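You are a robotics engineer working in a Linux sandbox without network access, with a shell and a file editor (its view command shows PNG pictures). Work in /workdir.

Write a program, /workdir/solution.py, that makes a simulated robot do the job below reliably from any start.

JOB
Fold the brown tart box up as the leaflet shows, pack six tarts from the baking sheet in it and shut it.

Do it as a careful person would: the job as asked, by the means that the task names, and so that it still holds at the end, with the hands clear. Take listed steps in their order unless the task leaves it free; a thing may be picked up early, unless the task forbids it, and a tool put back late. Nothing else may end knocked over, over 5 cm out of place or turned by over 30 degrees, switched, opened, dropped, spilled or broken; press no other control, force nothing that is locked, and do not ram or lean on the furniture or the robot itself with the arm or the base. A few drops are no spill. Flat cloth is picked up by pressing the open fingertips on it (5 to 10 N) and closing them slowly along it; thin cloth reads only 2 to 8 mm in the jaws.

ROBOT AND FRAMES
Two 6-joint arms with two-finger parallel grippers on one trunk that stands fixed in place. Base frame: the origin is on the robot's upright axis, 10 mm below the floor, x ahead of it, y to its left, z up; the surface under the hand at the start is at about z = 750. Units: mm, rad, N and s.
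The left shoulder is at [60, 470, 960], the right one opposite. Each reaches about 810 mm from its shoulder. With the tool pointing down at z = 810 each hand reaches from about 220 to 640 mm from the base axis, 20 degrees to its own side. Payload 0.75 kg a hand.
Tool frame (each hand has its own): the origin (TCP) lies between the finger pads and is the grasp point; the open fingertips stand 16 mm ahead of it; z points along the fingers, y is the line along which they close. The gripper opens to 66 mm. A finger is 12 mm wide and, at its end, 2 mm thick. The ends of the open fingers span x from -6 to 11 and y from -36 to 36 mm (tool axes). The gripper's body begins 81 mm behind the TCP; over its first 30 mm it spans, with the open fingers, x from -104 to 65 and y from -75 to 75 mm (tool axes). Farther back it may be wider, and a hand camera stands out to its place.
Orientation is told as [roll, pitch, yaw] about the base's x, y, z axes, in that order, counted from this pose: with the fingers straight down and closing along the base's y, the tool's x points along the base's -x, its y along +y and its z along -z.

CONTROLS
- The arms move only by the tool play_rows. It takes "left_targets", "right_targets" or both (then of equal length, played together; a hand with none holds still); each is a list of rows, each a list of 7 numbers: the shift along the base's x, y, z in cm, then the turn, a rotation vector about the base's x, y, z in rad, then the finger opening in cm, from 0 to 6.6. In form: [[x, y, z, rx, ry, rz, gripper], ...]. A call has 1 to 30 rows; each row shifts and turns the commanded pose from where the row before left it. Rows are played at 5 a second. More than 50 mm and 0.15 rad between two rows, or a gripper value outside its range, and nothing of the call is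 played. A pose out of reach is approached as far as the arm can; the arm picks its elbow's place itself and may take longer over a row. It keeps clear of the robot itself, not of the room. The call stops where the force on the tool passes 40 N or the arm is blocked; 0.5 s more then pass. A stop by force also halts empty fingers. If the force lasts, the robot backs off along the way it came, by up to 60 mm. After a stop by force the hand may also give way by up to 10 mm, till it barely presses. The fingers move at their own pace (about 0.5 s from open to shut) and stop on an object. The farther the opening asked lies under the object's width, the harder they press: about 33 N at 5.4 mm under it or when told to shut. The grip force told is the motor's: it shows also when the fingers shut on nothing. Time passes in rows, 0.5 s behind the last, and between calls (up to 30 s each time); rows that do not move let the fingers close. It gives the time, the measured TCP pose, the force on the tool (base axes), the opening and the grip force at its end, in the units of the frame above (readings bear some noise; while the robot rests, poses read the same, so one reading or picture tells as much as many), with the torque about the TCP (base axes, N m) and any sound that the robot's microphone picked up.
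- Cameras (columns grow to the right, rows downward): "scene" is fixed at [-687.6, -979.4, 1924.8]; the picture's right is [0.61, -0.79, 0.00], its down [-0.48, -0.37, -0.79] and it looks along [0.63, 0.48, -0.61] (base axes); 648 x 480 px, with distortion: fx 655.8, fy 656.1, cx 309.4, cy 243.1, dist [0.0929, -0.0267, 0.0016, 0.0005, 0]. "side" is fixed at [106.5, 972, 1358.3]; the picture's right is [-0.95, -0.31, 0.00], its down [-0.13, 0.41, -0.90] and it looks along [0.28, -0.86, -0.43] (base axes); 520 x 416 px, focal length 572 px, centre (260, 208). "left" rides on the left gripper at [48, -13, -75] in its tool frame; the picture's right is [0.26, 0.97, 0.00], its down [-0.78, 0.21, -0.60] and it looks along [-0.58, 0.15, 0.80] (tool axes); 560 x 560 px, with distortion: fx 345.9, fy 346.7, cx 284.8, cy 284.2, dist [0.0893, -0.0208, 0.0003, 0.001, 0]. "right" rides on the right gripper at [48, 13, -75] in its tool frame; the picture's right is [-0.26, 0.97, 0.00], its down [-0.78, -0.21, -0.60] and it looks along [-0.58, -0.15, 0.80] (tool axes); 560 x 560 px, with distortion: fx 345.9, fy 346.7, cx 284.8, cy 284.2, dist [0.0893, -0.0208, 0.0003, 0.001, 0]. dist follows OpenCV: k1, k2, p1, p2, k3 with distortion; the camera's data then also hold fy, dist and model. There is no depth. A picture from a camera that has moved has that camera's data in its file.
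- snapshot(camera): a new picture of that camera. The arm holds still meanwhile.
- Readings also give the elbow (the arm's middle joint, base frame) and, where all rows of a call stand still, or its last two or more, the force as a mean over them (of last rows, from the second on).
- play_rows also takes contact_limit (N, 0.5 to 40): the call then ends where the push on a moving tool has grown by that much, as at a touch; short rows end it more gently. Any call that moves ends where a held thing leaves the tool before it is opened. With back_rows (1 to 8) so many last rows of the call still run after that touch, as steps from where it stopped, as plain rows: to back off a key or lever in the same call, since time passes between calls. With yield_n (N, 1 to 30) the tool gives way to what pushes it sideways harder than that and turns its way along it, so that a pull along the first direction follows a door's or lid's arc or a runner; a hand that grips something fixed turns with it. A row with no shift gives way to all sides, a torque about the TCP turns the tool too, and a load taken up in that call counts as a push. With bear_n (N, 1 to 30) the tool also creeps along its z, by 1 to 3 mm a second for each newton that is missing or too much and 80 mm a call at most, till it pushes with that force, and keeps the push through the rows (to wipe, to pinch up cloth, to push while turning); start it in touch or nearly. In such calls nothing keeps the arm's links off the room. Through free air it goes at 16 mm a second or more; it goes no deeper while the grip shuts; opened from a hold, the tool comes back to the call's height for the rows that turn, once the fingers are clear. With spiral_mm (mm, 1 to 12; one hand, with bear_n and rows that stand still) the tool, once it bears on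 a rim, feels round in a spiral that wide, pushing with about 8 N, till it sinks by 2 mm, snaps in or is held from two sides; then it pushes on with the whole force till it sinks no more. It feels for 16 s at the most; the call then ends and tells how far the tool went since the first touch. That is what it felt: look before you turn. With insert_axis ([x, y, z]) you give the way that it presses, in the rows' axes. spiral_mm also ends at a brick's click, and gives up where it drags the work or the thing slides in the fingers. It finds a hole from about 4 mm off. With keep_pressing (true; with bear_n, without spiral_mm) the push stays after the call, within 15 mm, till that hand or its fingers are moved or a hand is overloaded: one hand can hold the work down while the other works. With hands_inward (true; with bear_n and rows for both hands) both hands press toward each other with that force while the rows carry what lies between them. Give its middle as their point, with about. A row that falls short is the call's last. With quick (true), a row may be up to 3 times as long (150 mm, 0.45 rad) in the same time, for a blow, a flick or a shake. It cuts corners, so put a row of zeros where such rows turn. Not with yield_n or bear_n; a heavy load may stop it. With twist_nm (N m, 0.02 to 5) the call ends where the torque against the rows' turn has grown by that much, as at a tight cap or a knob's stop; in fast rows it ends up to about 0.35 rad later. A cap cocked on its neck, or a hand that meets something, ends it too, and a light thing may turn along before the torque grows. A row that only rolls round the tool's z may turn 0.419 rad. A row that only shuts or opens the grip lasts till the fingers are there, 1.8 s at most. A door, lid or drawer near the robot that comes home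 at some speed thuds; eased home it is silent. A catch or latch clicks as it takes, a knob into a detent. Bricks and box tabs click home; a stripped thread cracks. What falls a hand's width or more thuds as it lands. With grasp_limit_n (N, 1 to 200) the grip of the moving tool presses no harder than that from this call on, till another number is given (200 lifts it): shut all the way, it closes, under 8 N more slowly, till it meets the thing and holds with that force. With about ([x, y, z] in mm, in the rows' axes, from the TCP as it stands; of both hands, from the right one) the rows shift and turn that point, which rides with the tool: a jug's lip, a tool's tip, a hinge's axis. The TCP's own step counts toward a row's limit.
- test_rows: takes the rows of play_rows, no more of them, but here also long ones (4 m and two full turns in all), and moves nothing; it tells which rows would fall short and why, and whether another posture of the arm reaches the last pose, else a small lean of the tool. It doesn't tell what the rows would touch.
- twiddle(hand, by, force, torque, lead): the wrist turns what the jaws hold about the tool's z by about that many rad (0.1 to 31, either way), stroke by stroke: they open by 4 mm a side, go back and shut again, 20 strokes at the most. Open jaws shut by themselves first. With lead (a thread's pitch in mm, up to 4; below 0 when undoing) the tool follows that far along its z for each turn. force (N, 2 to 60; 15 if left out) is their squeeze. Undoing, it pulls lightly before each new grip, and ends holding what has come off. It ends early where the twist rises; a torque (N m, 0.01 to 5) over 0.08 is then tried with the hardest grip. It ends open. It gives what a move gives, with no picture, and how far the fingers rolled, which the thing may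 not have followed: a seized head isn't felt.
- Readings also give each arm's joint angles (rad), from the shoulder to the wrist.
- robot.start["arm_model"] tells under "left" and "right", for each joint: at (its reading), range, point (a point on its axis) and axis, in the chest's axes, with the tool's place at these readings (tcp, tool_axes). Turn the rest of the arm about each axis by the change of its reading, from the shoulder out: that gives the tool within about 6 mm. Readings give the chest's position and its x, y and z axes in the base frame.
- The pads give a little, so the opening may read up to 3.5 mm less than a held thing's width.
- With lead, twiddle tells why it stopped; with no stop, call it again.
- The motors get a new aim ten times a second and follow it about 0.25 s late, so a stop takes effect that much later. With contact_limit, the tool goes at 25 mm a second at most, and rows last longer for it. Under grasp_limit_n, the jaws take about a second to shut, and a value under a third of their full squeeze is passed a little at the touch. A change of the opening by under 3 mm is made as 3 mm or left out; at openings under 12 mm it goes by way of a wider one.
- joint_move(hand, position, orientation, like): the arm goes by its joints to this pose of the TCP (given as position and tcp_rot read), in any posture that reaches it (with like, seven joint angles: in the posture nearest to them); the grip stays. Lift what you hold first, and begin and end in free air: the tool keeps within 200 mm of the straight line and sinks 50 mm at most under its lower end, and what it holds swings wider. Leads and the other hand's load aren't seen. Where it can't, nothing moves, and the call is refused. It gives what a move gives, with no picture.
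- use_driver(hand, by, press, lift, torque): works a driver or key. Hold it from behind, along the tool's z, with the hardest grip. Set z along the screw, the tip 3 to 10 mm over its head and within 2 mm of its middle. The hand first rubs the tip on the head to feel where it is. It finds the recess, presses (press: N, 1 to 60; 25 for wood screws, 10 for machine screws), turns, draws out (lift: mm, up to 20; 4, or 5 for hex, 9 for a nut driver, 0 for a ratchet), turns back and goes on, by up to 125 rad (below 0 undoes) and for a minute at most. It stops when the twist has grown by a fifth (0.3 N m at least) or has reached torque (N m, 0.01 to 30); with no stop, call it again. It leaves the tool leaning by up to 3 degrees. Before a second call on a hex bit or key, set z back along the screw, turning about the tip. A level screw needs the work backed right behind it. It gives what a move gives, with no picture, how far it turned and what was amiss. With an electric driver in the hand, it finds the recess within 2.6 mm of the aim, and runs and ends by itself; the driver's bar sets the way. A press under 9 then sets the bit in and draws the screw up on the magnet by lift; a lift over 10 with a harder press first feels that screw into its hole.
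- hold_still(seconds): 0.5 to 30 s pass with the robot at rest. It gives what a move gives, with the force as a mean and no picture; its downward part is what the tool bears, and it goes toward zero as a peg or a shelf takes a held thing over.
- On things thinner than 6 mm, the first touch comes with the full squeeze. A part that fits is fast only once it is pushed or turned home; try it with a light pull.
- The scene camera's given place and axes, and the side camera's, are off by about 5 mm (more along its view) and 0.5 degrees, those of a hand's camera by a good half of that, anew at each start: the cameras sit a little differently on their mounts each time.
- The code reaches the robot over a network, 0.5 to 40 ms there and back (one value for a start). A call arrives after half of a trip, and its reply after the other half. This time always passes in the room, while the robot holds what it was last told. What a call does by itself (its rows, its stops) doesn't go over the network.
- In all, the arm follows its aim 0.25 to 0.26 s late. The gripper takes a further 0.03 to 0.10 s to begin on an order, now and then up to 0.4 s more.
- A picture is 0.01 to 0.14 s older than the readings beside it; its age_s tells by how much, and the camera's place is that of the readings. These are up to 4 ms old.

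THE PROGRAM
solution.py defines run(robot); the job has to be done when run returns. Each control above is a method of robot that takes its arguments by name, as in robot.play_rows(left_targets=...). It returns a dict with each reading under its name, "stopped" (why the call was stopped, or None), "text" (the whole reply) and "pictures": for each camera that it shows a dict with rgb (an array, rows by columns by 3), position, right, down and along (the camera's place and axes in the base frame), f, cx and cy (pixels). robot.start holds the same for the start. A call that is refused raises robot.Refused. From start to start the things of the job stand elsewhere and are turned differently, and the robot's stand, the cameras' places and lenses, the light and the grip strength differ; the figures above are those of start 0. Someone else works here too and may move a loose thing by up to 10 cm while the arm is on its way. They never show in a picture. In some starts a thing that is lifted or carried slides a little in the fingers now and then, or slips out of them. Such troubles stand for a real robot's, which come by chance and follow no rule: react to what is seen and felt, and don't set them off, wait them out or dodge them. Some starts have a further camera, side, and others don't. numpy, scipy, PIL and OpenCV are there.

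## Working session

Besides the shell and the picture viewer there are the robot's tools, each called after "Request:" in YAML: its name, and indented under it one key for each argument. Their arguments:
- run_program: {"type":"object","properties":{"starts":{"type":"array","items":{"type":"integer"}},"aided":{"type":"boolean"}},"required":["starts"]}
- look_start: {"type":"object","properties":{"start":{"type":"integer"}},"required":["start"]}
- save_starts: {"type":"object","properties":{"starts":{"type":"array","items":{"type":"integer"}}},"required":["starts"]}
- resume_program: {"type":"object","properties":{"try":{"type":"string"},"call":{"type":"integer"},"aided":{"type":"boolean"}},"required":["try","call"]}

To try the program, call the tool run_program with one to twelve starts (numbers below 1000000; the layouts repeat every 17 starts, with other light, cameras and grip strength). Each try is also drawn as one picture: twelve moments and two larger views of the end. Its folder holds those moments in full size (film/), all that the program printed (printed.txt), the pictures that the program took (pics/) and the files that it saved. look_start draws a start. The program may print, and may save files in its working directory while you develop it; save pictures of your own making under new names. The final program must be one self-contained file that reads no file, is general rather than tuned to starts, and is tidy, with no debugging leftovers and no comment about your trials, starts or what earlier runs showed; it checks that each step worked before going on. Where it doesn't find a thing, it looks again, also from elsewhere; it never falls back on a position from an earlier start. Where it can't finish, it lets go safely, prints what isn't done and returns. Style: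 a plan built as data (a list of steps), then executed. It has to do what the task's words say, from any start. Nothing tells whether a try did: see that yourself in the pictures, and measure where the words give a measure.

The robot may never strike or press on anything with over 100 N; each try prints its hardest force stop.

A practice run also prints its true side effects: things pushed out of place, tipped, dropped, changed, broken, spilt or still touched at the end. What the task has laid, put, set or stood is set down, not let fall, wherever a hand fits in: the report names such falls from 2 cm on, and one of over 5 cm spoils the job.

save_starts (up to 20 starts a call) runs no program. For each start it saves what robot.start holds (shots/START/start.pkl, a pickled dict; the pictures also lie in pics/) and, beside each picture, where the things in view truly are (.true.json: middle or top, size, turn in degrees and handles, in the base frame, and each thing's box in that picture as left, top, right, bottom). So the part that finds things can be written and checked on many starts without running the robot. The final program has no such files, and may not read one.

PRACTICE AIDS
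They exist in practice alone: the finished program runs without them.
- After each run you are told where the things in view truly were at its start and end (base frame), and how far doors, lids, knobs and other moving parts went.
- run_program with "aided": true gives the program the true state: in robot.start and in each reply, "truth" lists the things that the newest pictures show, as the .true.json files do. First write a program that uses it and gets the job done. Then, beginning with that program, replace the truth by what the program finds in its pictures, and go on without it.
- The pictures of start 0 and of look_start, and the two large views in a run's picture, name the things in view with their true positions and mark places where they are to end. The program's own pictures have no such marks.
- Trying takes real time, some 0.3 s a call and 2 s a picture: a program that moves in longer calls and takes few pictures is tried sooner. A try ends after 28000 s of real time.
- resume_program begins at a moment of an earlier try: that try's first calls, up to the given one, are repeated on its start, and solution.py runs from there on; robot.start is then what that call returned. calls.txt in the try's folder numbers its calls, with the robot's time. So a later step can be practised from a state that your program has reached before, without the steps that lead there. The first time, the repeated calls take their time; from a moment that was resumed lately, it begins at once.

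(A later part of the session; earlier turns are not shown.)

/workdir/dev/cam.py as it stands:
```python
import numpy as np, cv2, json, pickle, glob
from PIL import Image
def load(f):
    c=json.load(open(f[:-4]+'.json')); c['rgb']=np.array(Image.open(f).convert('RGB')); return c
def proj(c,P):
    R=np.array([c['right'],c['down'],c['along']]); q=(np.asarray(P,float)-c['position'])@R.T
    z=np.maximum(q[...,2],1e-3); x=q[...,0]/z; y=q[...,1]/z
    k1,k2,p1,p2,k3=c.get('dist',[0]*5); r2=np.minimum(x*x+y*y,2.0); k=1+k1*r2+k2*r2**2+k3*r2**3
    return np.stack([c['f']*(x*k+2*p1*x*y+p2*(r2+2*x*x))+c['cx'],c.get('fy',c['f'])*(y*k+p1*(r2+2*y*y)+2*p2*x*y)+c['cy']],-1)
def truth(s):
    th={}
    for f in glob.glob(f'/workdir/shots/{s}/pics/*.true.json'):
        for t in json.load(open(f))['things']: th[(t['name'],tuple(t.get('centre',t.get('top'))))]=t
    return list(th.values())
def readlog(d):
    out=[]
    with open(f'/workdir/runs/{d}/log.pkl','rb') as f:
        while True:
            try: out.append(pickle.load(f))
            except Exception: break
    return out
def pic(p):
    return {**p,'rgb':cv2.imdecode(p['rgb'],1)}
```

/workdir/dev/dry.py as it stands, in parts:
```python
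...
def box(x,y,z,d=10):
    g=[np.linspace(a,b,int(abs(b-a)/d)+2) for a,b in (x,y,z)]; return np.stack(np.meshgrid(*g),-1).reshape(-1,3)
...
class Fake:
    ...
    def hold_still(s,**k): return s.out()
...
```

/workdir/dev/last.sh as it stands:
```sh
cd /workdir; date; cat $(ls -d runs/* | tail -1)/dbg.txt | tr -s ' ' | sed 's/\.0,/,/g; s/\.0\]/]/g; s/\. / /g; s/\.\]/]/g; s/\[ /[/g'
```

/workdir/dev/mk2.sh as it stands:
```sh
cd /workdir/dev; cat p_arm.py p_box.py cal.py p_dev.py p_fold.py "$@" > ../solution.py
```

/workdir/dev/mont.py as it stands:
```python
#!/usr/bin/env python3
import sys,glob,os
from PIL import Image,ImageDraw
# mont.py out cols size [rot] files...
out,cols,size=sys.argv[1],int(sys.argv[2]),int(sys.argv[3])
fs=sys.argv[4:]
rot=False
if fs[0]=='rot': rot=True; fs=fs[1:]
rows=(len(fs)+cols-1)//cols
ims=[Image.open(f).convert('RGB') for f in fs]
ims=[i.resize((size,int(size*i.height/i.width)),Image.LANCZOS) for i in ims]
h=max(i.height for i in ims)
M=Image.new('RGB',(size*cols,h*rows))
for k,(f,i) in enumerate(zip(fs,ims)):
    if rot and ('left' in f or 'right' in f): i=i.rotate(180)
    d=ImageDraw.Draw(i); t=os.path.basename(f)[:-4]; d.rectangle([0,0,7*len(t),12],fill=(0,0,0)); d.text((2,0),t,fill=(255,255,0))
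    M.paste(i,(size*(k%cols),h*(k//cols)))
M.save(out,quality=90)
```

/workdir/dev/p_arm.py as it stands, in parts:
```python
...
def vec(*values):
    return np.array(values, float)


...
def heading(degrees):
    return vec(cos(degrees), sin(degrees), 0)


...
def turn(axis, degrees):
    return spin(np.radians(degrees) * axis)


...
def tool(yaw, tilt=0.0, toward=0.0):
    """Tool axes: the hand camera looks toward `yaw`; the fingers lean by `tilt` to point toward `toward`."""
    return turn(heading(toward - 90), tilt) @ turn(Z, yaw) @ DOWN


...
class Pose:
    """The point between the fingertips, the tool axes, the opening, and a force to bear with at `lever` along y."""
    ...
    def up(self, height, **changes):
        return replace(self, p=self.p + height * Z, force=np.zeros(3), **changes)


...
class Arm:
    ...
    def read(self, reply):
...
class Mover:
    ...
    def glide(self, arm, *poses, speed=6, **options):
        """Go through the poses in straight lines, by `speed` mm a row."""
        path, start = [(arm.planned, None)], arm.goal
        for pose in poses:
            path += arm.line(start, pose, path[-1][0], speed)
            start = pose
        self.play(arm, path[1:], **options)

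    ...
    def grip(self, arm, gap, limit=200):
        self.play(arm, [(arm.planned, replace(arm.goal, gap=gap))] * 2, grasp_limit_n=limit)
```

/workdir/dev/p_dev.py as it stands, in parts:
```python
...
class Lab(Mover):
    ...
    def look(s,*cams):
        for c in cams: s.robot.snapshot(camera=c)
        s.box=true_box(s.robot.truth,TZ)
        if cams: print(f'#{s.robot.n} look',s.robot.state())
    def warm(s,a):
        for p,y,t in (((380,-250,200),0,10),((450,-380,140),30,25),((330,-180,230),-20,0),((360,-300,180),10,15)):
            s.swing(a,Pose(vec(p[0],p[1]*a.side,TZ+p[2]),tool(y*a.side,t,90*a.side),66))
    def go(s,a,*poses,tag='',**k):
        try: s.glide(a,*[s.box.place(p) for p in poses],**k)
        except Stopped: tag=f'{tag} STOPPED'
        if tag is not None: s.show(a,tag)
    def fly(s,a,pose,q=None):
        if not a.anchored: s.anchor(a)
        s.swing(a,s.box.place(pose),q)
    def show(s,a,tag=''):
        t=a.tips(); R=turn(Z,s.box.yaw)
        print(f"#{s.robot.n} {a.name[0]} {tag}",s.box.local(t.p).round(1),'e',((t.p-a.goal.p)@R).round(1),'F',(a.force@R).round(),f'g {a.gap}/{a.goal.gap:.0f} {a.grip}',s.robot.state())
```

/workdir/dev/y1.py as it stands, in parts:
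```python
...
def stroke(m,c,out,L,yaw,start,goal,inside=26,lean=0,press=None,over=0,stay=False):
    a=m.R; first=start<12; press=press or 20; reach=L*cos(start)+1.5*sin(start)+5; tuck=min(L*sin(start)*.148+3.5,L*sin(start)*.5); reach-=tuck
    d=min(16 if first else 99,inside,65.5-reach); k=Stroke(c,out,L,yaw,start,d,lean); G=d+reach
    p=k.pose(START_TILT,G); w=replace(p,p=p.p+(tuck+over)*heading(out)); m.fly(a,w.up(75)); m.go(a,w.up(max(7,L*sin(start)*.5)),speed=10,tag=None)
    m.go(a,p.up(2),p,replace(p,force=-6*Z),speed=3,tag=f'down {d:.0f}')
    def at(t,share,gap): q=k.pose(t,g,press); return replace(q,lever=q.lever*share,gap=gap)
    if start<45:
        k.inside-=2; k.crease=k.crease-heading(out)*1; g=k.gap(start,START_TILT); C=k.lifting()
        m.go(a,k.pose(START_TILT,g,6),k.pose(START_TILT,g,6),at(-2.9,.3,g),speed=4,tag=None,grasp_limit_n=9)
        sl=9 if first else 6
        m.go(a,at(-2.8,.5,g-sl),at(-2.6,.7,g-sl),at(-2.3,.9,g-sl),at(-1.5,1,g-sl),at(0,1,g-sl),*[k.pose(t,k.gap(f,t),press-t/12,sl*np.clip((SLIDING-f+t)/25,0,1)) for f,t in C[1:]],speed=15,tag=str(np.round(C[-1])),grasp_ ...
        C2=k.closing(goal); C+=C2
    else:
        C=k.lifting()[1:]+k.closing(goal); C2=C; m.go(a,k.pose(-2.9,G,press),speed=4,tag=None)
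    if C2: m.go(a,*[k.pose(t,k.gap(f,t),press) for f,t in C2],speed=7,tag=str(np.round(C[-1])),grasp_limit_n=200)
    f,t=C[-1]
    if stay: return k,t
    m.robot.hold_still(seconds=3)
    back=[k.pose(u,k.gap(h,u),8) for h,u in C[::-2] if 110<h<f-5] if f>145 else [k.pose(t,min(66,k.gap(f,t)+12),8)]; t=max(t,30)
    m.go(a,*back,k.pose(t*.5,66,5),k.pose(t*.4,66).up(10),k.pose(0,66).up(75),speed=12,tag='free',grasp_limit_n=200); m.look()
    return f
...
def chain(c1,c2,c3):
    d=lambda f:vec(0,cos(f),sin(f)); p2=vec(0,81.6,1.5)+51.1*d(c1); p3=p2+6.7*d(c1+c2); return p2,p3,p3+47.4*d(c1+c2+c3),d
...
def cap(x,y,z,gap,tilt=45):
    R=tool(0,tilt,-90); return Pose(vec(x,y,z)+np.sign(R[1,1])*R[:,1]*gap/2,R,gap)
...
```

Request:
resume_program:
  try: "042_start5"
  call: 322
  aided: true

```text
start 5: the program ran to its end; ended at 889 s after 83 calls; force stops 0; side effects: none; picture: runs/043_start5/film.png
truly, at the start (base frame, mm): brown tart box middle [398.0, -130.0, 742.0], turned -178.0 degrees; tart middle [463.0, 313.0, 754.0], turned 78.0 degrees; brown tart box inside top [398.0, -132.0, 743.0], turned -178.0 degrees; tart middle [568.0, 272.0, 754.0], turned 41.0 degrees; tart middle [594.0, 202.0, 754.0], turned -33.0 degrees; tart middle [543.0, 341.0, 754.0], turned 115.0 degrees; tart middle [515.0, 173.0, 754.0], turned -70.0 degrees; tart middle [489.0, 243.0, 754.0], turned 4.0 degrees; brown tart box front wall middle [395.0, -23.0, 742.0], turned to -0.0 degrees (shut 90.0, open 0.0); brown tart box wall top middle [394.0, 6.0, 742.0], turned to -0.0 degrees (shut 90.0, open 0.0); brown tart box inner wall middle [393.0, 34.0, 742.0], turned to -0.0 degrees (shut 90.0, open 0.0); brown tart box right front ear middle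 [263.0, -27.0, 742.0], turned to -0.0 degrees (shut 90.0, open 0.0); brown tart box right side middle [266.0, -134.0, 742.0], turned to 0.0 degrees (shut 90.0, open 0.0); baking sheet middle [529.0, 257.0, 745.0], turned 20.0 degrees; brown tart box left front ear middle [527.0, -19.0, 742.0], turned to -0.0 degrees (shut 90.0, open 0.0); brown tart box left side middle [530.0, -126.0, 742.0], turned to 0.0 degrees (shut 90.0, open 0.0)
truly, at the end (base frame, mm): brown tart box middle [386.0, -185.0, 742.0], turned -178.0 degrees; tart middle [463.0, 313.0, 754.0], turned 78.0 degrees; brown tart box inside top [386.0, -187.0, 743.0], turned -178.0 degrees; tart middle [568.0, 272.0, 754.0], turned 41.0 degrees; tart middle [594.0, 202.0, 754.0], turned -33.0 degrees; tart middle [543.0, 341.0, 754.0], turned 115.0 degrees; tart middle [515.0, 173.0, 754.0], turned -70.0 degrees; tart middle [489.0, 243.0, 754.0], turned 4.0 degrees; brown tart box inner wall middle [383.0, -100.0, 794.0], turned to 35.5 degrees (shut 90.0, open 0.0); brown tart box left front ear middle [462.0, -102.0, 769.0], turned to 85.1 degrees (shut 90.0, open 0.0); brown tart box wall top middle [383.0, -74.0, 784.0], turned to 76.9 degrees (shut 90.0, open 0.0); brown tart box front wall middle [383.0, -88.0, 762.0], turned to 51.3 degrees (shut 90.0, open 0.0); brown tart box left side middle [494.0, -182.0, 767.0], turned to 87.2 degrees (shut 90.0, open 0.0); brown tart box right front ear middle [305.0, -107.0, 769.0], turned to 85.8 degrees (shut 90.0, open 0.0); brown tart box left back ear middle [468.0, -266.0, 768.0], turned to 80.8 degrees (shut 90.0, open 0.0); brown tart box right side middle [278.0, -189.0, 767.0], turned to 86.4 degrees (shut 90.0, open 0.0)
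truly, parts that move: brown tart box front wall turns from 90 (shut) to 0 (open) degrees: -0 at the start, -0.2 to 88.8 on the way, 51.3 at the end; brown tart box wall top turns from 90 (shut) to 0 (open) degrees: -0 at the start, -0 to 144.1 on the way, 76.9 at the end; brown tart box inner wall turns from 90 (shut) to 0 (open) degrees: -0 at the start, -1.2 to 66.1 on the way, 35.5 at the end; brown tart box right front ear turns from 90 (shut) to 0 (open) degrees: -0 at the start, -0 to 109 on the way, 85.8 at the end; brown tart box right side turns from 90 (shut) to 0 (open) degrees: 0 at the start, 0 to 90.5 on the way, 86.4 at the end; brown tart box left front ear turns from 90 (shut) to 0 (open) degrees: -0 at the start, -0 to 98.9 on the way, 85.1 at the end; brown tart box left side turns from 90 (shut) to 0 (open) degrees: 0 at the start, 0 to 90.9 on the way, 87.2 at the end; brown tart box left back ear turns from 90 (shut) to 0 (open) degrees: 81.1 at the start, 80.8 to 81.1 on the way, 80.8 at the end
```

```bash
cd /workdir; sh dev/last.sh
```

```text
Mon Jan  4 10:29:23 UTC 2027
#12 look c3=22 NFE=86 FFE=79 c2=83 FS=85 NS=75 NBE=81 FBE=81 FW=67 flap=67 NW=71 box=(394, -263, 742, 4, 0)
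#15 r down 7 [-1.3 108.4 1.7] e [-1.3 1.1 0.7] F [-1 -2 12] g 65.1/66 0.0 
#17 r [48 40] [-3.7 94.7 19.7] e [-3.7 -1.9 -2.3] F [4 7 18] g 49.6/46 8.1 c3=19 NFE=95 FFE=81 c1=39 c2=94 box=(397, -269, 742, 7, 0)
#19 r free [0.6 109.3 80.2] e [0.6 0.8 2.5] F [-2 -2 -3] g 65.5/66 0.0 NFE=86 FFE=79 c1=17 c2=83 box=(397, -271, 742, 7, 0)
#22 r down 15 [0.3 99.5 2.1] e [0.3 -0.2 1.1] F [-2 -1 13] g 65.1/66 0.1 
#24 r [77 45] [-2.4 84.4 20.9] e [-2.4 -1.8 -1.4] F [4 8 18] g 48.5/46 5.3 NFE=109 FFE=93 c1=73 c2=75 FS=82 NS=76 box=(399, -276, 742, 9, 0)
#26 r free [-0.4 101.3 78.4] e [-0.4 0.4 0.7] F [-0 0 -6] g 65.9/66 0.0 NFE=86 FFE=79 c1=38
#28 look 
#30 r at [-105.4 2.4 24.3] e [0.6 2.4 0.8] F [2 1 4] g 44.9/45 0.1 
#32 r moved [-107.3 1.2 24.3] e [-1.3 1.2 0.8] F [-5 -5 2] g 2.1/0 21.0 NFE=87 NS=90 box=(389, -224, 742, -1, 0)
#34 r off [-105.3 0.4 84.3] e [-0.3 0.4 0.9] F [-0 -0 -7] g 44.7/45 0.1 NFE=86 NS=83
#36 look 
#38 r at [105.5 -0.2 22.4] e [-0.5 -0.2 -1.1] F [2 2 4] g 44.7/45 0.0 
#40 r moved [105 -0.6 22.6] e [-1.1 -0.6 -0.9] F [-10 -6 2] g 2.1/0 20.5 FFE=86 c1=37 FS=90 box=(384, -186, 743, 0, 0)
#42 r off [105.8 0.6 86.3] e [0.9 0.6 2.8] F [-0 -0 -6] g 44.7/45 0.1 FFE=82 FS=87 box=(384, -186, 742, 0, 0)
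#44 look 
#48 r down 24 [11 90.1 2 ] e [-1 0.1 1 ] F [-1 0 17] g 64.9/65 0.0 
#50 r [91 30] [9 77 13.8] e [-3 0.2 -0.6] F [5 9 15] g 41.2/42 0.1 NFE=102 FFE=98 c1=88 c2=70 FS=85 NS=84 box=(384, -189, 742, 1, 0)
#51 r [88 45] [8.2 75.7 21.2] e [-3.8 -1.4 -1.5] F [4 10 22] g 50.2/53 0.0 NFE=96 FFE=91 c1=86 box=(384, -190, 742, 1, 0)
#52 look 
#53 l over [-77.7 77.2 54.3] e [0.3 -0 0.5] F [-1 3 3] g 60.1/60 0.0 
#54 l cap [-75.3 72.3 42.9] e [2.7 -0.6 1.9] F [-5 7 4] g 48.1/48 0.1 
#55 l cap [-75.4 70.8 37.2] e [2.6 -2.2 6.2] F [-3 7 7] g 48.3/48 0.2 c3=23 c2=76 FS=87 NS=87
#57 look 
#58 r off [11.6 20.7 161 ] e [-0.8 -1.4 -0.1] F [1 1 -5] g 65.9/66 0.0 NFE=94 FFE=89 c1=85 c2=79 NS=88
#61 look c2=80
#62 r on [63.2 75.2 42.1] e [-2.8 2.2 0.5] F [12 10 2] g 32.3/32 0.8 c3=32 NFE=89 c1=86 c2=90 FS=90 NS=90 box=(385, -186, 742, 2, 0)
#63 l away [-126.3 233.5 120.8] e [-1.1 -0.3 -0.2] F [4 -7 -5] g 65.9/66 0.0 c3=31 c1=87 c2=91
#64 r (88, 90, 45) [62.5 74 37.5] e [-3.5 4.9 2.7] F [8 9 5] g 28.3/28 2.0 c3=35 NFE=90 FFE=90 c1=88 c2=97 box=(384, -187, 742, 2, 0)
#65 r (90, 90, 55) [62.5 73.9 32.3] e [-3.5 4.1 3.4] F [-6 -2 10] g 26.2/27 2.3 c3=44 c2=98 box=(384, -188, 742, 2, 0)
#66 TEXT stopped in row 2 (right hand): the held thing left the tool; the commanded pose is now the measured one
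#67 r (90, 90, 68) [64.7 76.6 25.4] e [-1.3 4.2 1.9] F [2 3 10] g 20.6/22 3.9 c3=61 c1=89 box=(385, -188, 742, 2, 0)
#68 r (90, 90, 80) [67.9 78.6 24.7] e [1.9 3.3 5.3] F [-7 -6 11] g 19.3/16 17.7 c3=62 c2=97 box=(387, -186, 742, 1, 0)
#69 r (90, 90, 90) [68.3 78.8 24.7] e [2.3 0.6 8.1] F [-11 -10 16] g 18.9/10 32.8 c3=63 box=(387, -185, 742, 1, 0)
#71 r pinch [68.3 78.9 24.6] e [2.3 0.6 8 ] F [-10 -10 15] g 18.9/0 33.2 c3=64 c2=96
#72 r ease [68.7 79.3 23.9] e [2.7 1.1 7.3] F [-12 -10 15] g 19.5/18 6.8 box=(388, -185, 742, 1, 0)
#74 r pinch [68.8 79.4 23.9] e [2.8 1.2 7.3] F [-12 -9 14] g 18.9/0 31.7 c3=66 c2=95
#75 r ease [69 79.6 23.5] e [3 1.3 6.9] F [-12 -11 12] g 19.5/18 5.4 c2=94
#77 look 
#79 r open [63.7 74.1 39 ] e [1.8 0.8 2.4] F [11 9 -3] g 50.4/50 0.2 c3=38 NFE=89 FFE=89 c1=85 c2=85 box=(386, -185, 742, 2, 0)
#83 look c3=36 NFE=86 FFE=85 c1=51 c2=77 FS=87 NS=86
```

```bash
cd /workdir; ls runs/043_start5/pics | grep png | tail -12 | tr '\n' ' '; python3 dev/mont.py pics/b.jpg 2 500 runs/043_start5/pics/{382_right,383_left,398_left,399_right}.png
```

```text
417_right.png 425_right.png 434_left.png 438_left.png 439_right.png 442_right.png 443_left.png 459_left.png 460_right.png 464_left.png 465_right.png 466_scene.png Traceback (most recent call last):
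  File "/workdir/dev/mont.py", line 10, in <module>
    ims=[Image.open(f).convert('RGB') for f in fs]
         ~~~~~~~~~~^^^
    fp = builtins.open(filename, "rb")
FileNotFoundError: [Errno 2] No such file or directory: 'runs/043_start5/pics/382_right.png'
```

View /workdir/pics/b.jpg

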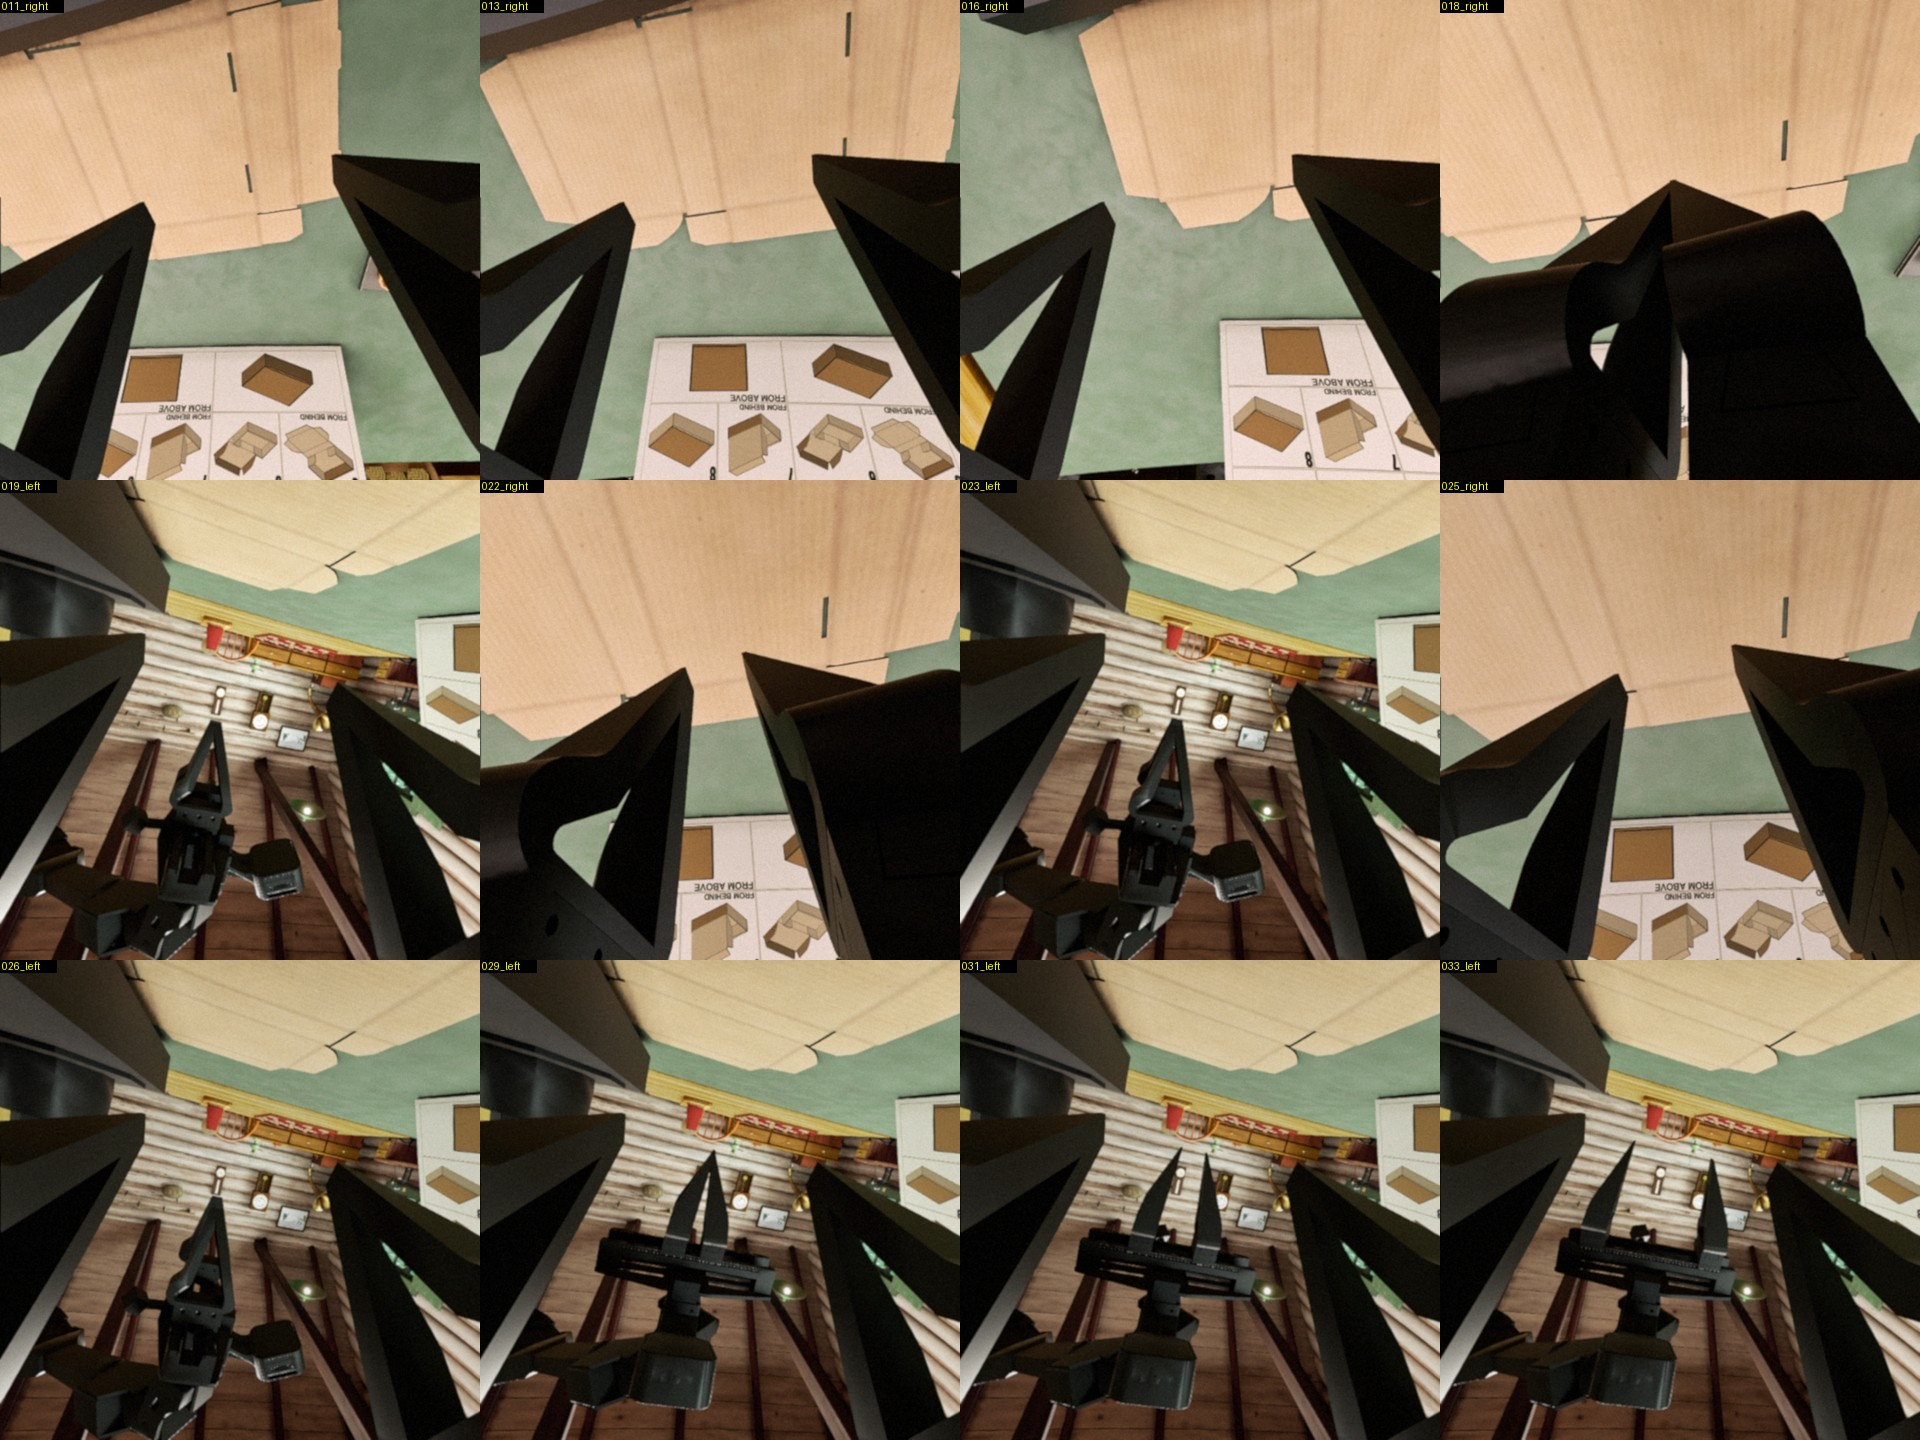

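```bash
cd /workdir; python3 dev/mont.py pics/b.jpg 2 480 runs/043_start5/pics/{442_right,443_left,459_left,465_right}.png
```

```text
(no output)
```

View /workdir/pics/b.jpg

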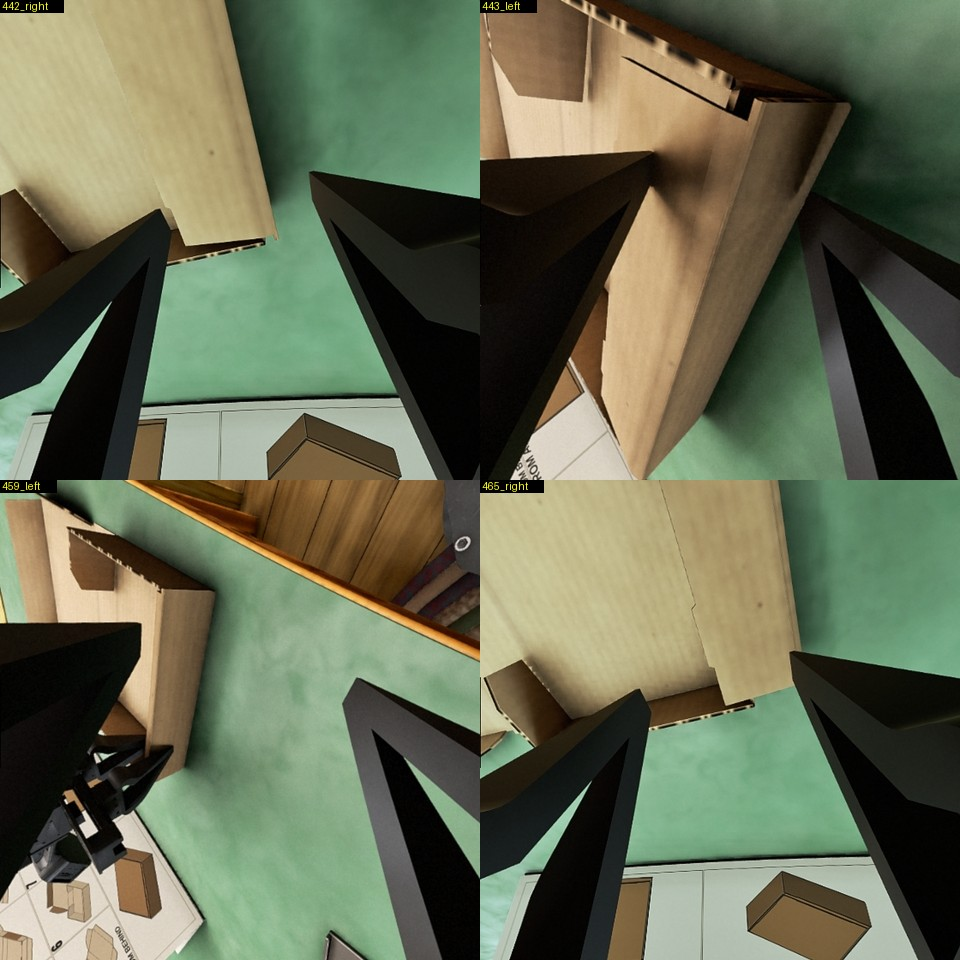

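```bash
cd /workdir; cat >> dev/y2.py <<'EOF'
def straddle(x,c,r,gap=None,yaw=0,lean=10,tilt=0):
    _,p3,_,d=chain(*c); f=sum(c); R=tool(yaw,tilt,90); tip=p3+1.5*d(f-90)+r*d(f)+x*X
    if gap is None: gap=83.1-tip[1]
    return Pose(tip+R[:,1]*np.sign(R[1,1])*gap/2,R@turn(Y,lean),gap)
def upright(m,L):
    a,b=m.L,m.R
    m.fly(m.R,Pose(vec(0,60,150),tool(0),66)); m.look('right'); x=-78
    m.fly(a,cap(x-20,200,190,60))
    k,t=stroke(m,vec(12,81.6),90,L,0,m.box.angles['front wall'],88,26,press=20,stay=True); m.look('left')
    m.go(a,cap(x,56,115,60),cap(x,56,75,60),speed=12,tag='over')
    for z in (58,48): m.go(a,cap(x,56,z,48),speed=4,tag='cap')
    g=b.goal; s=np.sign(g.R[1,1]); g=replace(g,p=g.p+s*g.R[:,1]*(66-g.gap)/2,gap=66,lever=-s*33); m.glide(b,g,g.up(3),replace(g.up(3),p=g.p+3*Z-70*g.R[:,2]),replace(g.up(3),p=g.p+70*Z-90*g.R[:,2]),speed=10); m.show(b,'off'); x=66; m.look()
    q=straddle(x,(84,85,28),26,50); m.fly(b,q.up(70)); m.look('right','left')
    m.go(b,q.up(5),straddle(x,(84,88,38),26,32),speed=6,tag='on')
    g=a.goal; m.glide(a,replace(g,p=g.p+vec(0,0,15),gap=66),replace(g,p=g.p+vec(-25,60,40),gap=66),replace(g,p=g.p+vec(-50,160,90),gap=66),speed=12); m.show(a,'away')
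EOF
cat > dev/x16.py <<'EOF'
def run(robot):
    m=Lab(robot); m.warm(m.R); m.warm(m.L); a,b=m.L,m.R; x=66
    upright(m,54)
    for C,r,t in (((88,90,45),30,2),((90,92,55),36,5),((90,95,63),40,5),((90,85,82),38,4),((90,70,110),36,-2)):
        m.go(b,straddle(x,C,r,tilt=t),speed=4,tag=str(C))
        if b.force[2]>25: break
    else:
        for i in range(3):
            m.grip(b,0); m.robot.hold_still(seconds=2); m.show(b,'pinch'); m.glide(b,b.goal.up(0,gap=16)); m.show(b,'ease')
    m.look('left','right'); m.glide(b,b.goal.up(25)); m.grip(b,50); m.show(b,'open'); m.glide(b,b.goal.up(100),speed=15)
    m.look('left','right','scene')
EOF
sh dev/mk2.sh y1.py y2.py x16.py; python3 dev/dry.py 5 043_start5
```

```text
ok 50 calls 74 s
```

Request:
resume_program:
  try: "043_start5"
  call: 405
  aided: true

```text
start 5: the program crashed; ended at 941 s after 23 calls; force stops 7, the hardest at 50 N; side effects: none; picture: runs/044_start5/film.png
truly, at the start (base frame, mm): brown tart box middle [398.0, -130.0, 742.0], turned -178.0 degrees; tart middle [463.0, 313.0, 754.0], turned 78.0 degrees; brown tart box inside top [398.0, -132.0, 743.0], turned -178.0 degrees; tart middle [568.0, 272.0, 754.0], turned 41.0 degrees; tart middle [594.0, 202.0, 754.0], turned -33.0 degrees; tart middle [543.0, 341.0, 754.0], turned 115.0 degrees; tart middle [515.0, 173.0, 754.0], turned -70.0 degrees; tart middle [489.0, 243.0, 754.0], turned 4.0 degrees; brown tart box front wall middle [395.0, -23.0, 742.0], turned to -0.0 degrees (shut 90.0, open 0.0); brown tart box wall top middle [394.0, 6.0, 742.0], turned to -0.0 degrees (shut 90.0, open 0.0); brown tart box inner wall middle [393.0, 34.0, 742.0], turned to -0.0 degrees (shut 90.0, open 0.0); brown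 tart box right front ear middle [263.0, -27.0, 742.0], turned to -0.0 degrees (shut 90.0, open 0.0); brown tart box right side middle [266.0, -134.0, 742.0], turned to 0.0 degrees (shut 90.0, open 0.0); baking sheet middle [529.0, 257.0, 745.0], turned 20.0 degrees; brown tart box left front ear middle [527.0, -19.0, 742.0], turned to -0.0 degrees (shut 90.0, open 0.0); brown tart box left side middle [530.0, -126.0, 742.0], turned to 0.0 degrees (shut 90.0, open 0.0)
truly, at the end (base frame, mm): brown tart box middle [401.0, -201.0, 742.0], turned 179.0 degrees; tart middle [463.0, 313.0, 754.0], turned 78.0 degrees; brown tart box inside top [401.0, -203.0, 743.0], turned 179.0 degrees; tart middle [568.0, 272.0, 754.0], turned 41.0 degrees; tart middle [594.0, 202.0, 754.0], turned -33.0 degrees; tart middle [543.0, 341.0, 754.0], turned 115.0 degrees; tart middle [515.0, 173.0, 754.0], turned -70.0 degrees; tart middle [489.0, 243.0, 754.0], turned 4.0 degrees; brown tart box inner wall middle [402.0, -115.0, 793.0], turned to 37.0 degrees (shut 90.0, open 0.0); brown tart box wall top middle [402.0, -89.0, 784.0], turned to 76.3 degrees (shut 90.0, open 0.0); brown tart box front wall middle [402.0, -103.0, 761.0], turned to 50.7 degrees (shut 90.0, open 0.0); brown tart box right front ear middle [322.0, -122.0, 769.0], turned to 89.6 degrees (shut 90.0, open 0.0); brown tart box left front ear middle [480.0, -121.0, 769.0], turned to 84.9 degrees (shut 90.0, open 0.0); brown tart box right side middle [292.0, -200.0, 767.0], turned to 85.6 degrees (shut 90.0, open 0.0); brown tart box left side middle [508.0, -202.0, 767.0], turned to 87.2 degrees (shut 90.0, open 0.0); brown tart box right back ear middle [319.0, -283.0, 769.0], turned to 80.6 degrees (shut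 90.0, open 0.0)
truly, parts that move: brown tart box front wall turns from 90 (shut) to 0 (open) degrees: -0 at the start, -0 to 88.8 on the way, 50.7 at the end; brown tart box wall top turns from 90 (shut) to 0 (open) degrees: -0 at the start, -0 to 97.9 on the way, 76.3 at the end; brown tart box inner wall turns from 90 (shut) to 0 (open) degrees: -0 at the start, -0 to 66.1 on the way, 37 at the end; brown tart box right front ear turns from 90 (shut) to 0 (open) degrees: -0 at the start, -0 to 117.1 on the way, 89.6 at the end; brown tart box right side turns from 90 (shut) to 0 (open) degrees: 0 at the start, 0 to 90.7 on the way, 85.6 at the end; brown tart box left front ear turns from 90 (shut) to 0 (open) degrees: -0 at the start, -0 to 114.8 on the way, 84.9 at the end; brown tart box left side turns from 90 (shut) to 0 (open) degrees: 0 at the start, 0 to 90.9 on the way, 87.2 at the end; brown tart box right back ear turns from 90 (shut) to 0 (open) degrees: 81 at the start, 80.6 to 81 on the way, 80.6 at the end
Traceback (most recent call last):
  File "solution.py", line 584, in run
    upright(m,54)
    ~~~~~~~^^^^^^
  File "solution.py", line 578, in upright
    g=b.goal; s=np.sign(g.R[1,1]); g=replace(g,p=g.p+s*g.R[:,1]*(66-g.gap)/2,gap=66,lever=-s*33); m.glide(b,g,g.up(3),replace(g.up(3),p=g.p+3*Z-70*g.R[:,2]),replace(g.up(3),p=g.p+70*Z-90*g.R[:,2]),speed=10); m.show(b,'off'); x=66; m.look()
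                                                                                                  ~~~~~~~^^^^^^^^^^^^^^^^^^^^^^^^^^^^^^^^^^^^^^^^^^^^^^^^^^^^^^^^^^^^^^^^^^^^^^^^^^^^^^^^^^^^^^^^^^^^^^^^^^^^^
  File "solution.py", line 245, in glide
    self.play(arm, path[1:], **options)
    ~~~~~~~~~^^^^^^^^^^^^^^^^^^^^^^^^^^
  File "solution.py", line 234, in play
    raise Stopped(reason)
<run_path>.Stopped: stopped in row 12 (right hand): the force on the tool passed its limit at 40 N (the readings are from after the stop) (hand on the other arm); the commanded pose is now the measured one
```

```bash
cd /workdir; sh dev/last.sh
```

```text
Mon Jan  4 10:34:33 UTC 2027
#12 look c3=36 FFE=85 c2=77 c1=51 FS=87 NFE=86 FBE=81 NS=86 NBE=81 FW=67 flap=67 NW=71 box=(386, -185, 742, 2, 0)
#15 TEXT stopped in row 6 (right hand): the force on the tool passed its limit at 49 N (the readings are from after the stop); the commanded pose is now the me
#15 r None STOPPED [15.9 98.1 55.1] e [0 0 0] F [-2 -4 6] g 56.3/56 0.6 c3=48 FFE=88 c2=71 c1=52 FS=91 NFE=88 NS=91 box=(389, -181, 742, 1, 0)
#16 TEXT stopped in row 11 (right hand): the force on the tool passed its limit at 47 N (the readings are from after the stop); the commanded pose is now the m
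#16 r down 26 STOPPED [16.5 98.9 55.9] e [0 0 0] F [-1 -1 7] g 56.3/56 1.4 c3=47 c2=72 c1=51 box=(390, -180, 742, 1, 0)
#17 TEXT stopped in row 8 (right hand): the force on the tool passed its limit at 46 N (the readings are from after the stop); the commanded pose is now the me
#17 r None STOPPED [17 99.4 56.1] e [0 0 0] F [0 -0 6] g 56.3/56 1.0 FFE=89 c2=73 NFE=89
#18 TEXT stopped in row 5 (right hand): the force on the tool passed its limit at 50 N (the readings are from after the stop); the commanded pose is now the me
#18 r [88 45] STOPPED [17.7 99.9 57.3] e [0 0 0] F [-4 -4 1] g 56.9/57 0.1 c3=43 FFE=88 c2=76 box=(391, -180, 742, 1, 0)
#19 look 
#20 l over [-57.1 71.2 89.3] e [20.9 -6 35.5] F [-6 14 24] g 60.1/60 0.6 c3=44 FFE=92 c2=75 NFE=93 NS=90 box=(397, -191, 742, 0, 0)
#21 TEXT stopped in row 4 (left hand): the force on the tool passed its limit at 40 N (the readings are from after the stop) (hand on the other arm); the comma
#21 l cap STOPPED [-53.3 63.1 92.7] e [0 0 0] F [-1 2 4] g 48.9/49 1.7 c3=47 FFE=101 c2=72 c1=53 NFE=102 box=(399, -195, 742, 0, 0)
#22 TEXT stopped in row 17 (left hand): the force on the tool passed its limit at 40 N (the readings are from after the stop) (hand on the other arm); the comm
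#22 l cap STOPPED [-51.3 60.9 89.4] e [0 0 0] F [-4 4 5] g 49.1/49 2.4 c3=50 FFE=115 c2=69 c1=55 NFE=117 box=(400, -196, 742, -1, 0)
#23 TEXT stopped in row 12 (right hand): the force on the tool passed its limit at 40 N (the readings are from after the stop) (hand on the other arm); the com
```

```bash
cd /workdir; python3 - <<'EOF'
s=open('dev/y1.py').read()
s=s.replace("w=replace(p,p=p.p+(tuck+over)*heading(out));","w=replace(p,p=p.p+(tuck+over-(66-G)/2*stay)*heading(out),gap=66 if stay else G);")
open('dev/y1.py','w').write(s)
s=open('dev/p_dev.py').read()
s=s.replace("except Stopped: tag=f'{tag} STOPPED'","except Stopped: s.show(a,f'{tag} STOPPED'); s.look('left','right'); raise SystemExit")
open('dev/p_dev.py','w').write(s)
EOF
sh dev/mk2.sh y1.py y2.py x16.py; python3 dev/dry.py 5 043_start5
```

```text
ok 50 calls 73 s
```

Request:
resume_program:
  try: "043_start5"
  call: 405
  aided: true

```text
start 5: the program crashed; ended at 937 s after 23 calls; force stops 1, the hardest at 42 N; side effects: tart box inner is still touched; picture: runs/045_start5/film.png
truly, at the start (base frame, mm): brown tart box middle [398.0, -130.0, 742.0], turned -178.0 degrees; tart middle [463.0, 313.0, 754.0], turned 78.0 degrees; brown tart box inside top [398.0, -132.0, 743.0], turned -178.0 degrees; tart middle [568.0, 272.0, 754.0], turned 41.0 degrees; tart middle [594.0, 202.0, 754.0], turned -33.0 degrees; tart middle [543.0, 341.0, 754.0], turned 115.0 degrees; tart middle [515.0, 173.0, 754.0], turned -70.0 degrees; tart middle [489.0, 243.0, 754.0], turned 4.0 degrees; brown tart box front wall middle [395.0, -23.0, 742.0], turned to -0.0 degrees (shut 90.0, open 0.0); brown tart box wall top middle [394.0, 6.0, 742.0], turned to -0.0 degrees (shut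 90.0, open 0.0); brown tart box inner wall middle [393.0, 34.0, 742.0], turned to -0.0 degrees (shut 90.0, open 0.0); brown tart box right front ear middle [263.0, -27.0, 742.0], turned to -0.0 degrees (shut 90.0, open 0.0); brown tart box right side middle [266.0, -134.0, 742.0], turned to 0.0 degrees (shut 90.0, open 0.0); baking sheet middle [529.0, 257.0, 745.0], turned 20.0 degrees; brown tart box left front ear middle [527.0, -19.0, 742.0], turned to -0.0 degrees (shut 90.0, open 0.0); brown tart box left side middle [530.0, -126.0, 742.0], turned to 0.0 degrees (shut 90.0, open 0.0)
truly, at the end (base frame, mm): brown tart box middle [386.0, -187.0, 742.0], turned -178.0 degrees; tart middle [463.0, 313.0, 754.0], turned 78.0 degrees; brown tart box inside top [386.0, -189.0, 743.0], turned -178.0 degrees; tart middle [568.0, 272.0, 754.0], turned 41.0 degrees; tart middle [594.0, 202.0, 754.0], turned -33.0 degrees; tart middle [543.0, 341.0, 754.0], turned 115.0 degrees; tart middle [515.0, 173.0, 754.0], turned -70.0 degrees; tart middle [489.0, 243.0, 754.0], turned 4.0 degrees; brown tart box right front ear middle [304.0, -111.0, 769.0], turned to 88.9 degrees (shut 90.0, open 0.0); brown tart box inner wall middle [384.0, -131.0, 790.0], turned to 36.1 degrees (shut 90.0, open 0.0); brown tart box front wall middle [383.0, -103.0, 767.0], turned to 84.0 degrees (shut 90.0, open 0.0); brown tart box wall top middle [383.0, -103.0, 794.0], turned to 71.6 degrees (shut 90.0, open 0.0); brown tart box right side middle [278.0, -190.0, 767.0], turned to 86.4 degrees (shut 90.0, open 0.0); brown tart box left side middle [494.0, -183.0, 767.0], turned to 86.5 degrees (shut 90.0, open 0.0); brown tart box left back ear middle [468.0, -267.0, 769.0], turned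 to 80.8 degrees (shut 90.0, open 0.0); brown tart box right back ear middle [309.0, -272.0, 769.0], turned to 80.6 degrees (shut 90.0, open 0.0)
truly, parts that move: brown tart box front wall turns from 90 (shut) to 0 (open) degrees: -0 at the start, -0 to 88.7 on the way, 84 at the end; brown tart box wall top turns from 90 (shut) to 0 (open) degrees: -0 at the start, -0 to 76.9 on the way, 71.6 at the end; brown tart box inner wall turns from 90 (shut) to 0 (open) degrees: -0 at the start, -0 to 36.1 on the way, 36.1 at the end; brown tart box right front ear turns from 90 (shut) to 0 (open) degrees: -0 at the start, -0 to 93.5 on the way, 88.9 at the end; brown tart box right side turns from 90 (shut) to 0 (open) degrees: 0 at the start, 0 to 86.4 on the way, 86.4 at the end; brown tart box left front ear turns from 90 (shut) to 0 (open) degrees: -0 at the start, -0 to 92.6 on the way, 88.9 at the end; brown tart box left side turns from 90 (shut) to 0 (open) degrees: 0 at the start, 0 to 87.2 on the way, 86.5 at the end; brown tart box left back ear turns from 90 (shut) to 0 (open) degrees: 80.8 at the start, 80.8 to 80.8 on the way, 80.8 at the end
Traceback (most recent call last):
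  File "solution.py", line 584, in run
    upright(m,54)
    ~~~~~~~^^^^^^
  File "solution.py", line 578, in upright
    g=b.goal; s=np.sign(g.R[1,1]); g=replace(g,p=g.p+s*g.R[:,1]*(66-g.gap)/2,gap=66,lever=-s*33); m.glide(b,g,g.up(3),replace(g.up(3),p=g.p+3*Z-70*g.R[:,2]),replace(g.up(3),p=g.p+70*Z-90*g.R[:,2]),speed=10); m.show(b,'off'); x=66; m.look()
                                                                                                  ~~~~~~~^^^^^^^^^^^^^^^^^^^^^^^^^^^^^^^^^^^^^^^^^^^^^^^^^^^^^^^^^^^^^^^^^^^^^^^^^^^^^^^^^^^^^^^^^^^^^^^^^^^^^
  File "solution.py", line 245, in glide
    self.play(arm, path[1:], **options)
    ~~~~~~~~~^^^^^^^^^^^^^^^^^^^^^^^^^^
  File "solution.py", line 234, in play
    raise Stopped(reason)
<run_path>.Stopped: stopped in row 2 (right hand): the force on the tool passed its limit at 42 N (the readings are from after the stop); the commanded pose is now the measured one
```

```bash
cd /workdir; sh dev/last.sh
```

```text
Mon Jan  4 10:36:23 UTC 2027
#12 look c3=36 FFE=85 c2=77 c1=51 FS=87 NFE=86 FBE=81 NS=86 NBE=81 FW=67 flap=67 NW=71 box=(386, -185, 742, 2, 0)
#16 r down 26 [12.5 82.2 1.7] e [0.5 -1.5 0.4] F [-0 -1 13] g 55.4/56 0.1 
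#18 r [88 45] [10.2 72.8 22.5] e [-1.8 -2.4 -1.2] F [4 9 23] g 53.8/55 0.0 c3=34 FFE=93 c2=69 c1=89 FS=86 NFE=94 box=(386, -186, 742, 2, 0)
#19 look 
#20 l over [-78.3 78.4 54.6] e [-0.3 1.1 0.8] F [-3 7 4] g 59.8/60 0.2 FFE=92 NFE=93
#21 l cap [-76.9 72.2 44.7] e [1.1 -0.7 3.7] F [-4 6 4] g 47.9/48 0.1 
#22 l cap [-77 71.2 36.4] e [1 -1.8 5.4] F [-4 7 6] g 48.1/48 0.0 
#23 TEXT stopped in row 2 (right hand): the force on the tool passed its limit at 42 N (the readings are from after the stop); the commanded pose is now the me
```

```bash
cd /workdir; python3 - <<'EOF'
s=open('dev/y2.py').read()
s=s.replace("g=b.goal; s=np.sign(g.R[1,1]);","m.glide(b,replace(b.goal,force=-5*Z)); g=b.goal; s=np.sign(g.R[1,1]);")
open('dev/y2.py','w').write(s)
EOF
sh dev/mk2.sh y1.py y2.py x16.py
```

```text
(no output)
```

Request:
resume_program:
  try: "043_start5"
  call: 405
  aided: true

```text
start 5: the program ran to its end; ended at 979 s after 52 calls; force stops 0; side effects: none; picture: runs/046_start5/film.png
truly, at the start (base frame, mm): brown tart box middle [398.0, -130.0, 742.0], turned -178.0 degrees; tart middle [463.0, 313.0, 754.0], turned 78.0 degrees; brown tart box inside top [398.0, -132.0, 743.0], turned -178.0 degrees; tart middle [568.0, 272.0, 754.0], turned 41.0 degrees; tart middle [594.0, 202.0, 754.0], turned -33.0 degrees; tart middle [543.0, 341.0, 754.0], turned 115.0 degrees; tart middle [515.0, 173.0, 754.0], turned -70.0 degrees; tart middle [489.0, 243.0, 754.0], turned 4.0 degrees; brown tart box front wall middle [395.0, -23.0, 742.0], turned to -0.0 degrees (shut 90.0, open 0.0); brown tart box wall top middle [394.0, 6.0, 742.0], turned to -0.0 degrees (shut 90.0, open 0.0); brown tart box inner wall middle [393.0, 34.0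, 742.0], turned to -0.0 degrees (shut 90.0, open 0.0); brown tart box right front ear middle [263.0, -27.0, 742.0], turned to -0.0 degrees (shut 90.0, open 0.0); brown tart box right side middle [266.0, -134.0, 742.0], turned to 0.0 degrees (shut 90.0, open 0.0); baking sheet middle [529.0, 257.0, 745.0], turned 20.0 degrees; brown tart box left front ear middle [527.0, -19.0, 742.0], turned to -0.0 degrees (shut 90.0, open 0.0); brown tart box left side middle [530.0, -126.0, 742.0], turned to 0.0 degrees (shut 90.0, open 0.0)
truly, at the end (base frame, mm): brown tart box middle [387.0, -185.0, 742.0], turned -178.0 degrees; tart middle [463.0, 313.0, 754.0], turned 78.0 degrees; brown tart box inside top [387.0, -187.0, 743.0], turned -178.0 degrees; tart middle [568.0, 272.0, 754.0], turned 41.0 degrees; tart middle [594.0, 202.0, 754.0], turned -33.0 degrees; tart middle [543.0, 341.0, 754.0], turned 115.0 degrees; tart middle [515.0, 173.0, 754.0], turned -70.0 degrees; tart middle [489.0, 243.0, 754.0], turned 4.0 degrees; brown tart box inner wall middle [384.0, -100.0, 793.0], turned to 43.1 degrees (shut 90.0, open 0.0); brown tart box left front ear middle [462.0, -102.0, 768.0], turned to 85.3 degrees (shut 90.0, open 0.0); brown tart box wall top middle [383.0, -74.0, 785.0], turned to 71.5 degrees (shut 90.0, open 0.0); brown tart box front wall middle [383.0, -87.0, 762.0], turned to 51.6 degrees (shut 90.0, open 0.0); brown tart box left side middle [494.0, -181.0, 767.0], turned to 87.5 degrees (shut 90.0, open 0.0); brown tart box right front ear middle [305.0, -107.0, 768.0], turned to 85.7 degrees (shut 90.0, open 0.0); brown tart box left back ear middle [469.0, -265.0, 768.0], turned to 80.8 degrees (shut 90.0, open 0.0); brown tart box right side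 middle [279.0, -189.0, 767.0], turned to 87.4 degrees (shut 90.0, open 0.0)
truly, parts that move: brown tart box front wall turns from 90 (shut) to 0 (open) degrees: -0 at the start, -0 to 88.8 on the way, 51.6 at the end; brown tart box wall top turns from 90 (shut) to 0 (open) degrees: -0 at the start, -0 to 97.4 on the way, 71.5 at the end; brown tart box inner wall turns from 90 (shut) to 0 (open) degrees: -0 at the start, -0 to 83.4 on the way, 43.1 at the end; brown tart box right front ear turns from 90 (shut) to 0 (open) degrees: -0 at the start, -0 to 93 on the way, 85.7 at the end; brown tart box right side turns from 90 (shut) to 0 (open) degrees: 0 at the start, 0 to 90 on the way, 87.4 at the end; brown tart box left front ear turns from 90 (shut) to 0 (open) degrees: -0 at the start, -0 to 92.1 on the way, 85.3 at the end; brown tart box left side turns from 90 (shut) to 0 (open) degrees: 0 at the start, 0 to 90 on the way, 87.5 at the end; brown tart box left back ear turns from 90 (shut) to 0 (open) degrees: 80.8 at the start, 80.8 to 80.8 on the way, 80.8 at the end
```

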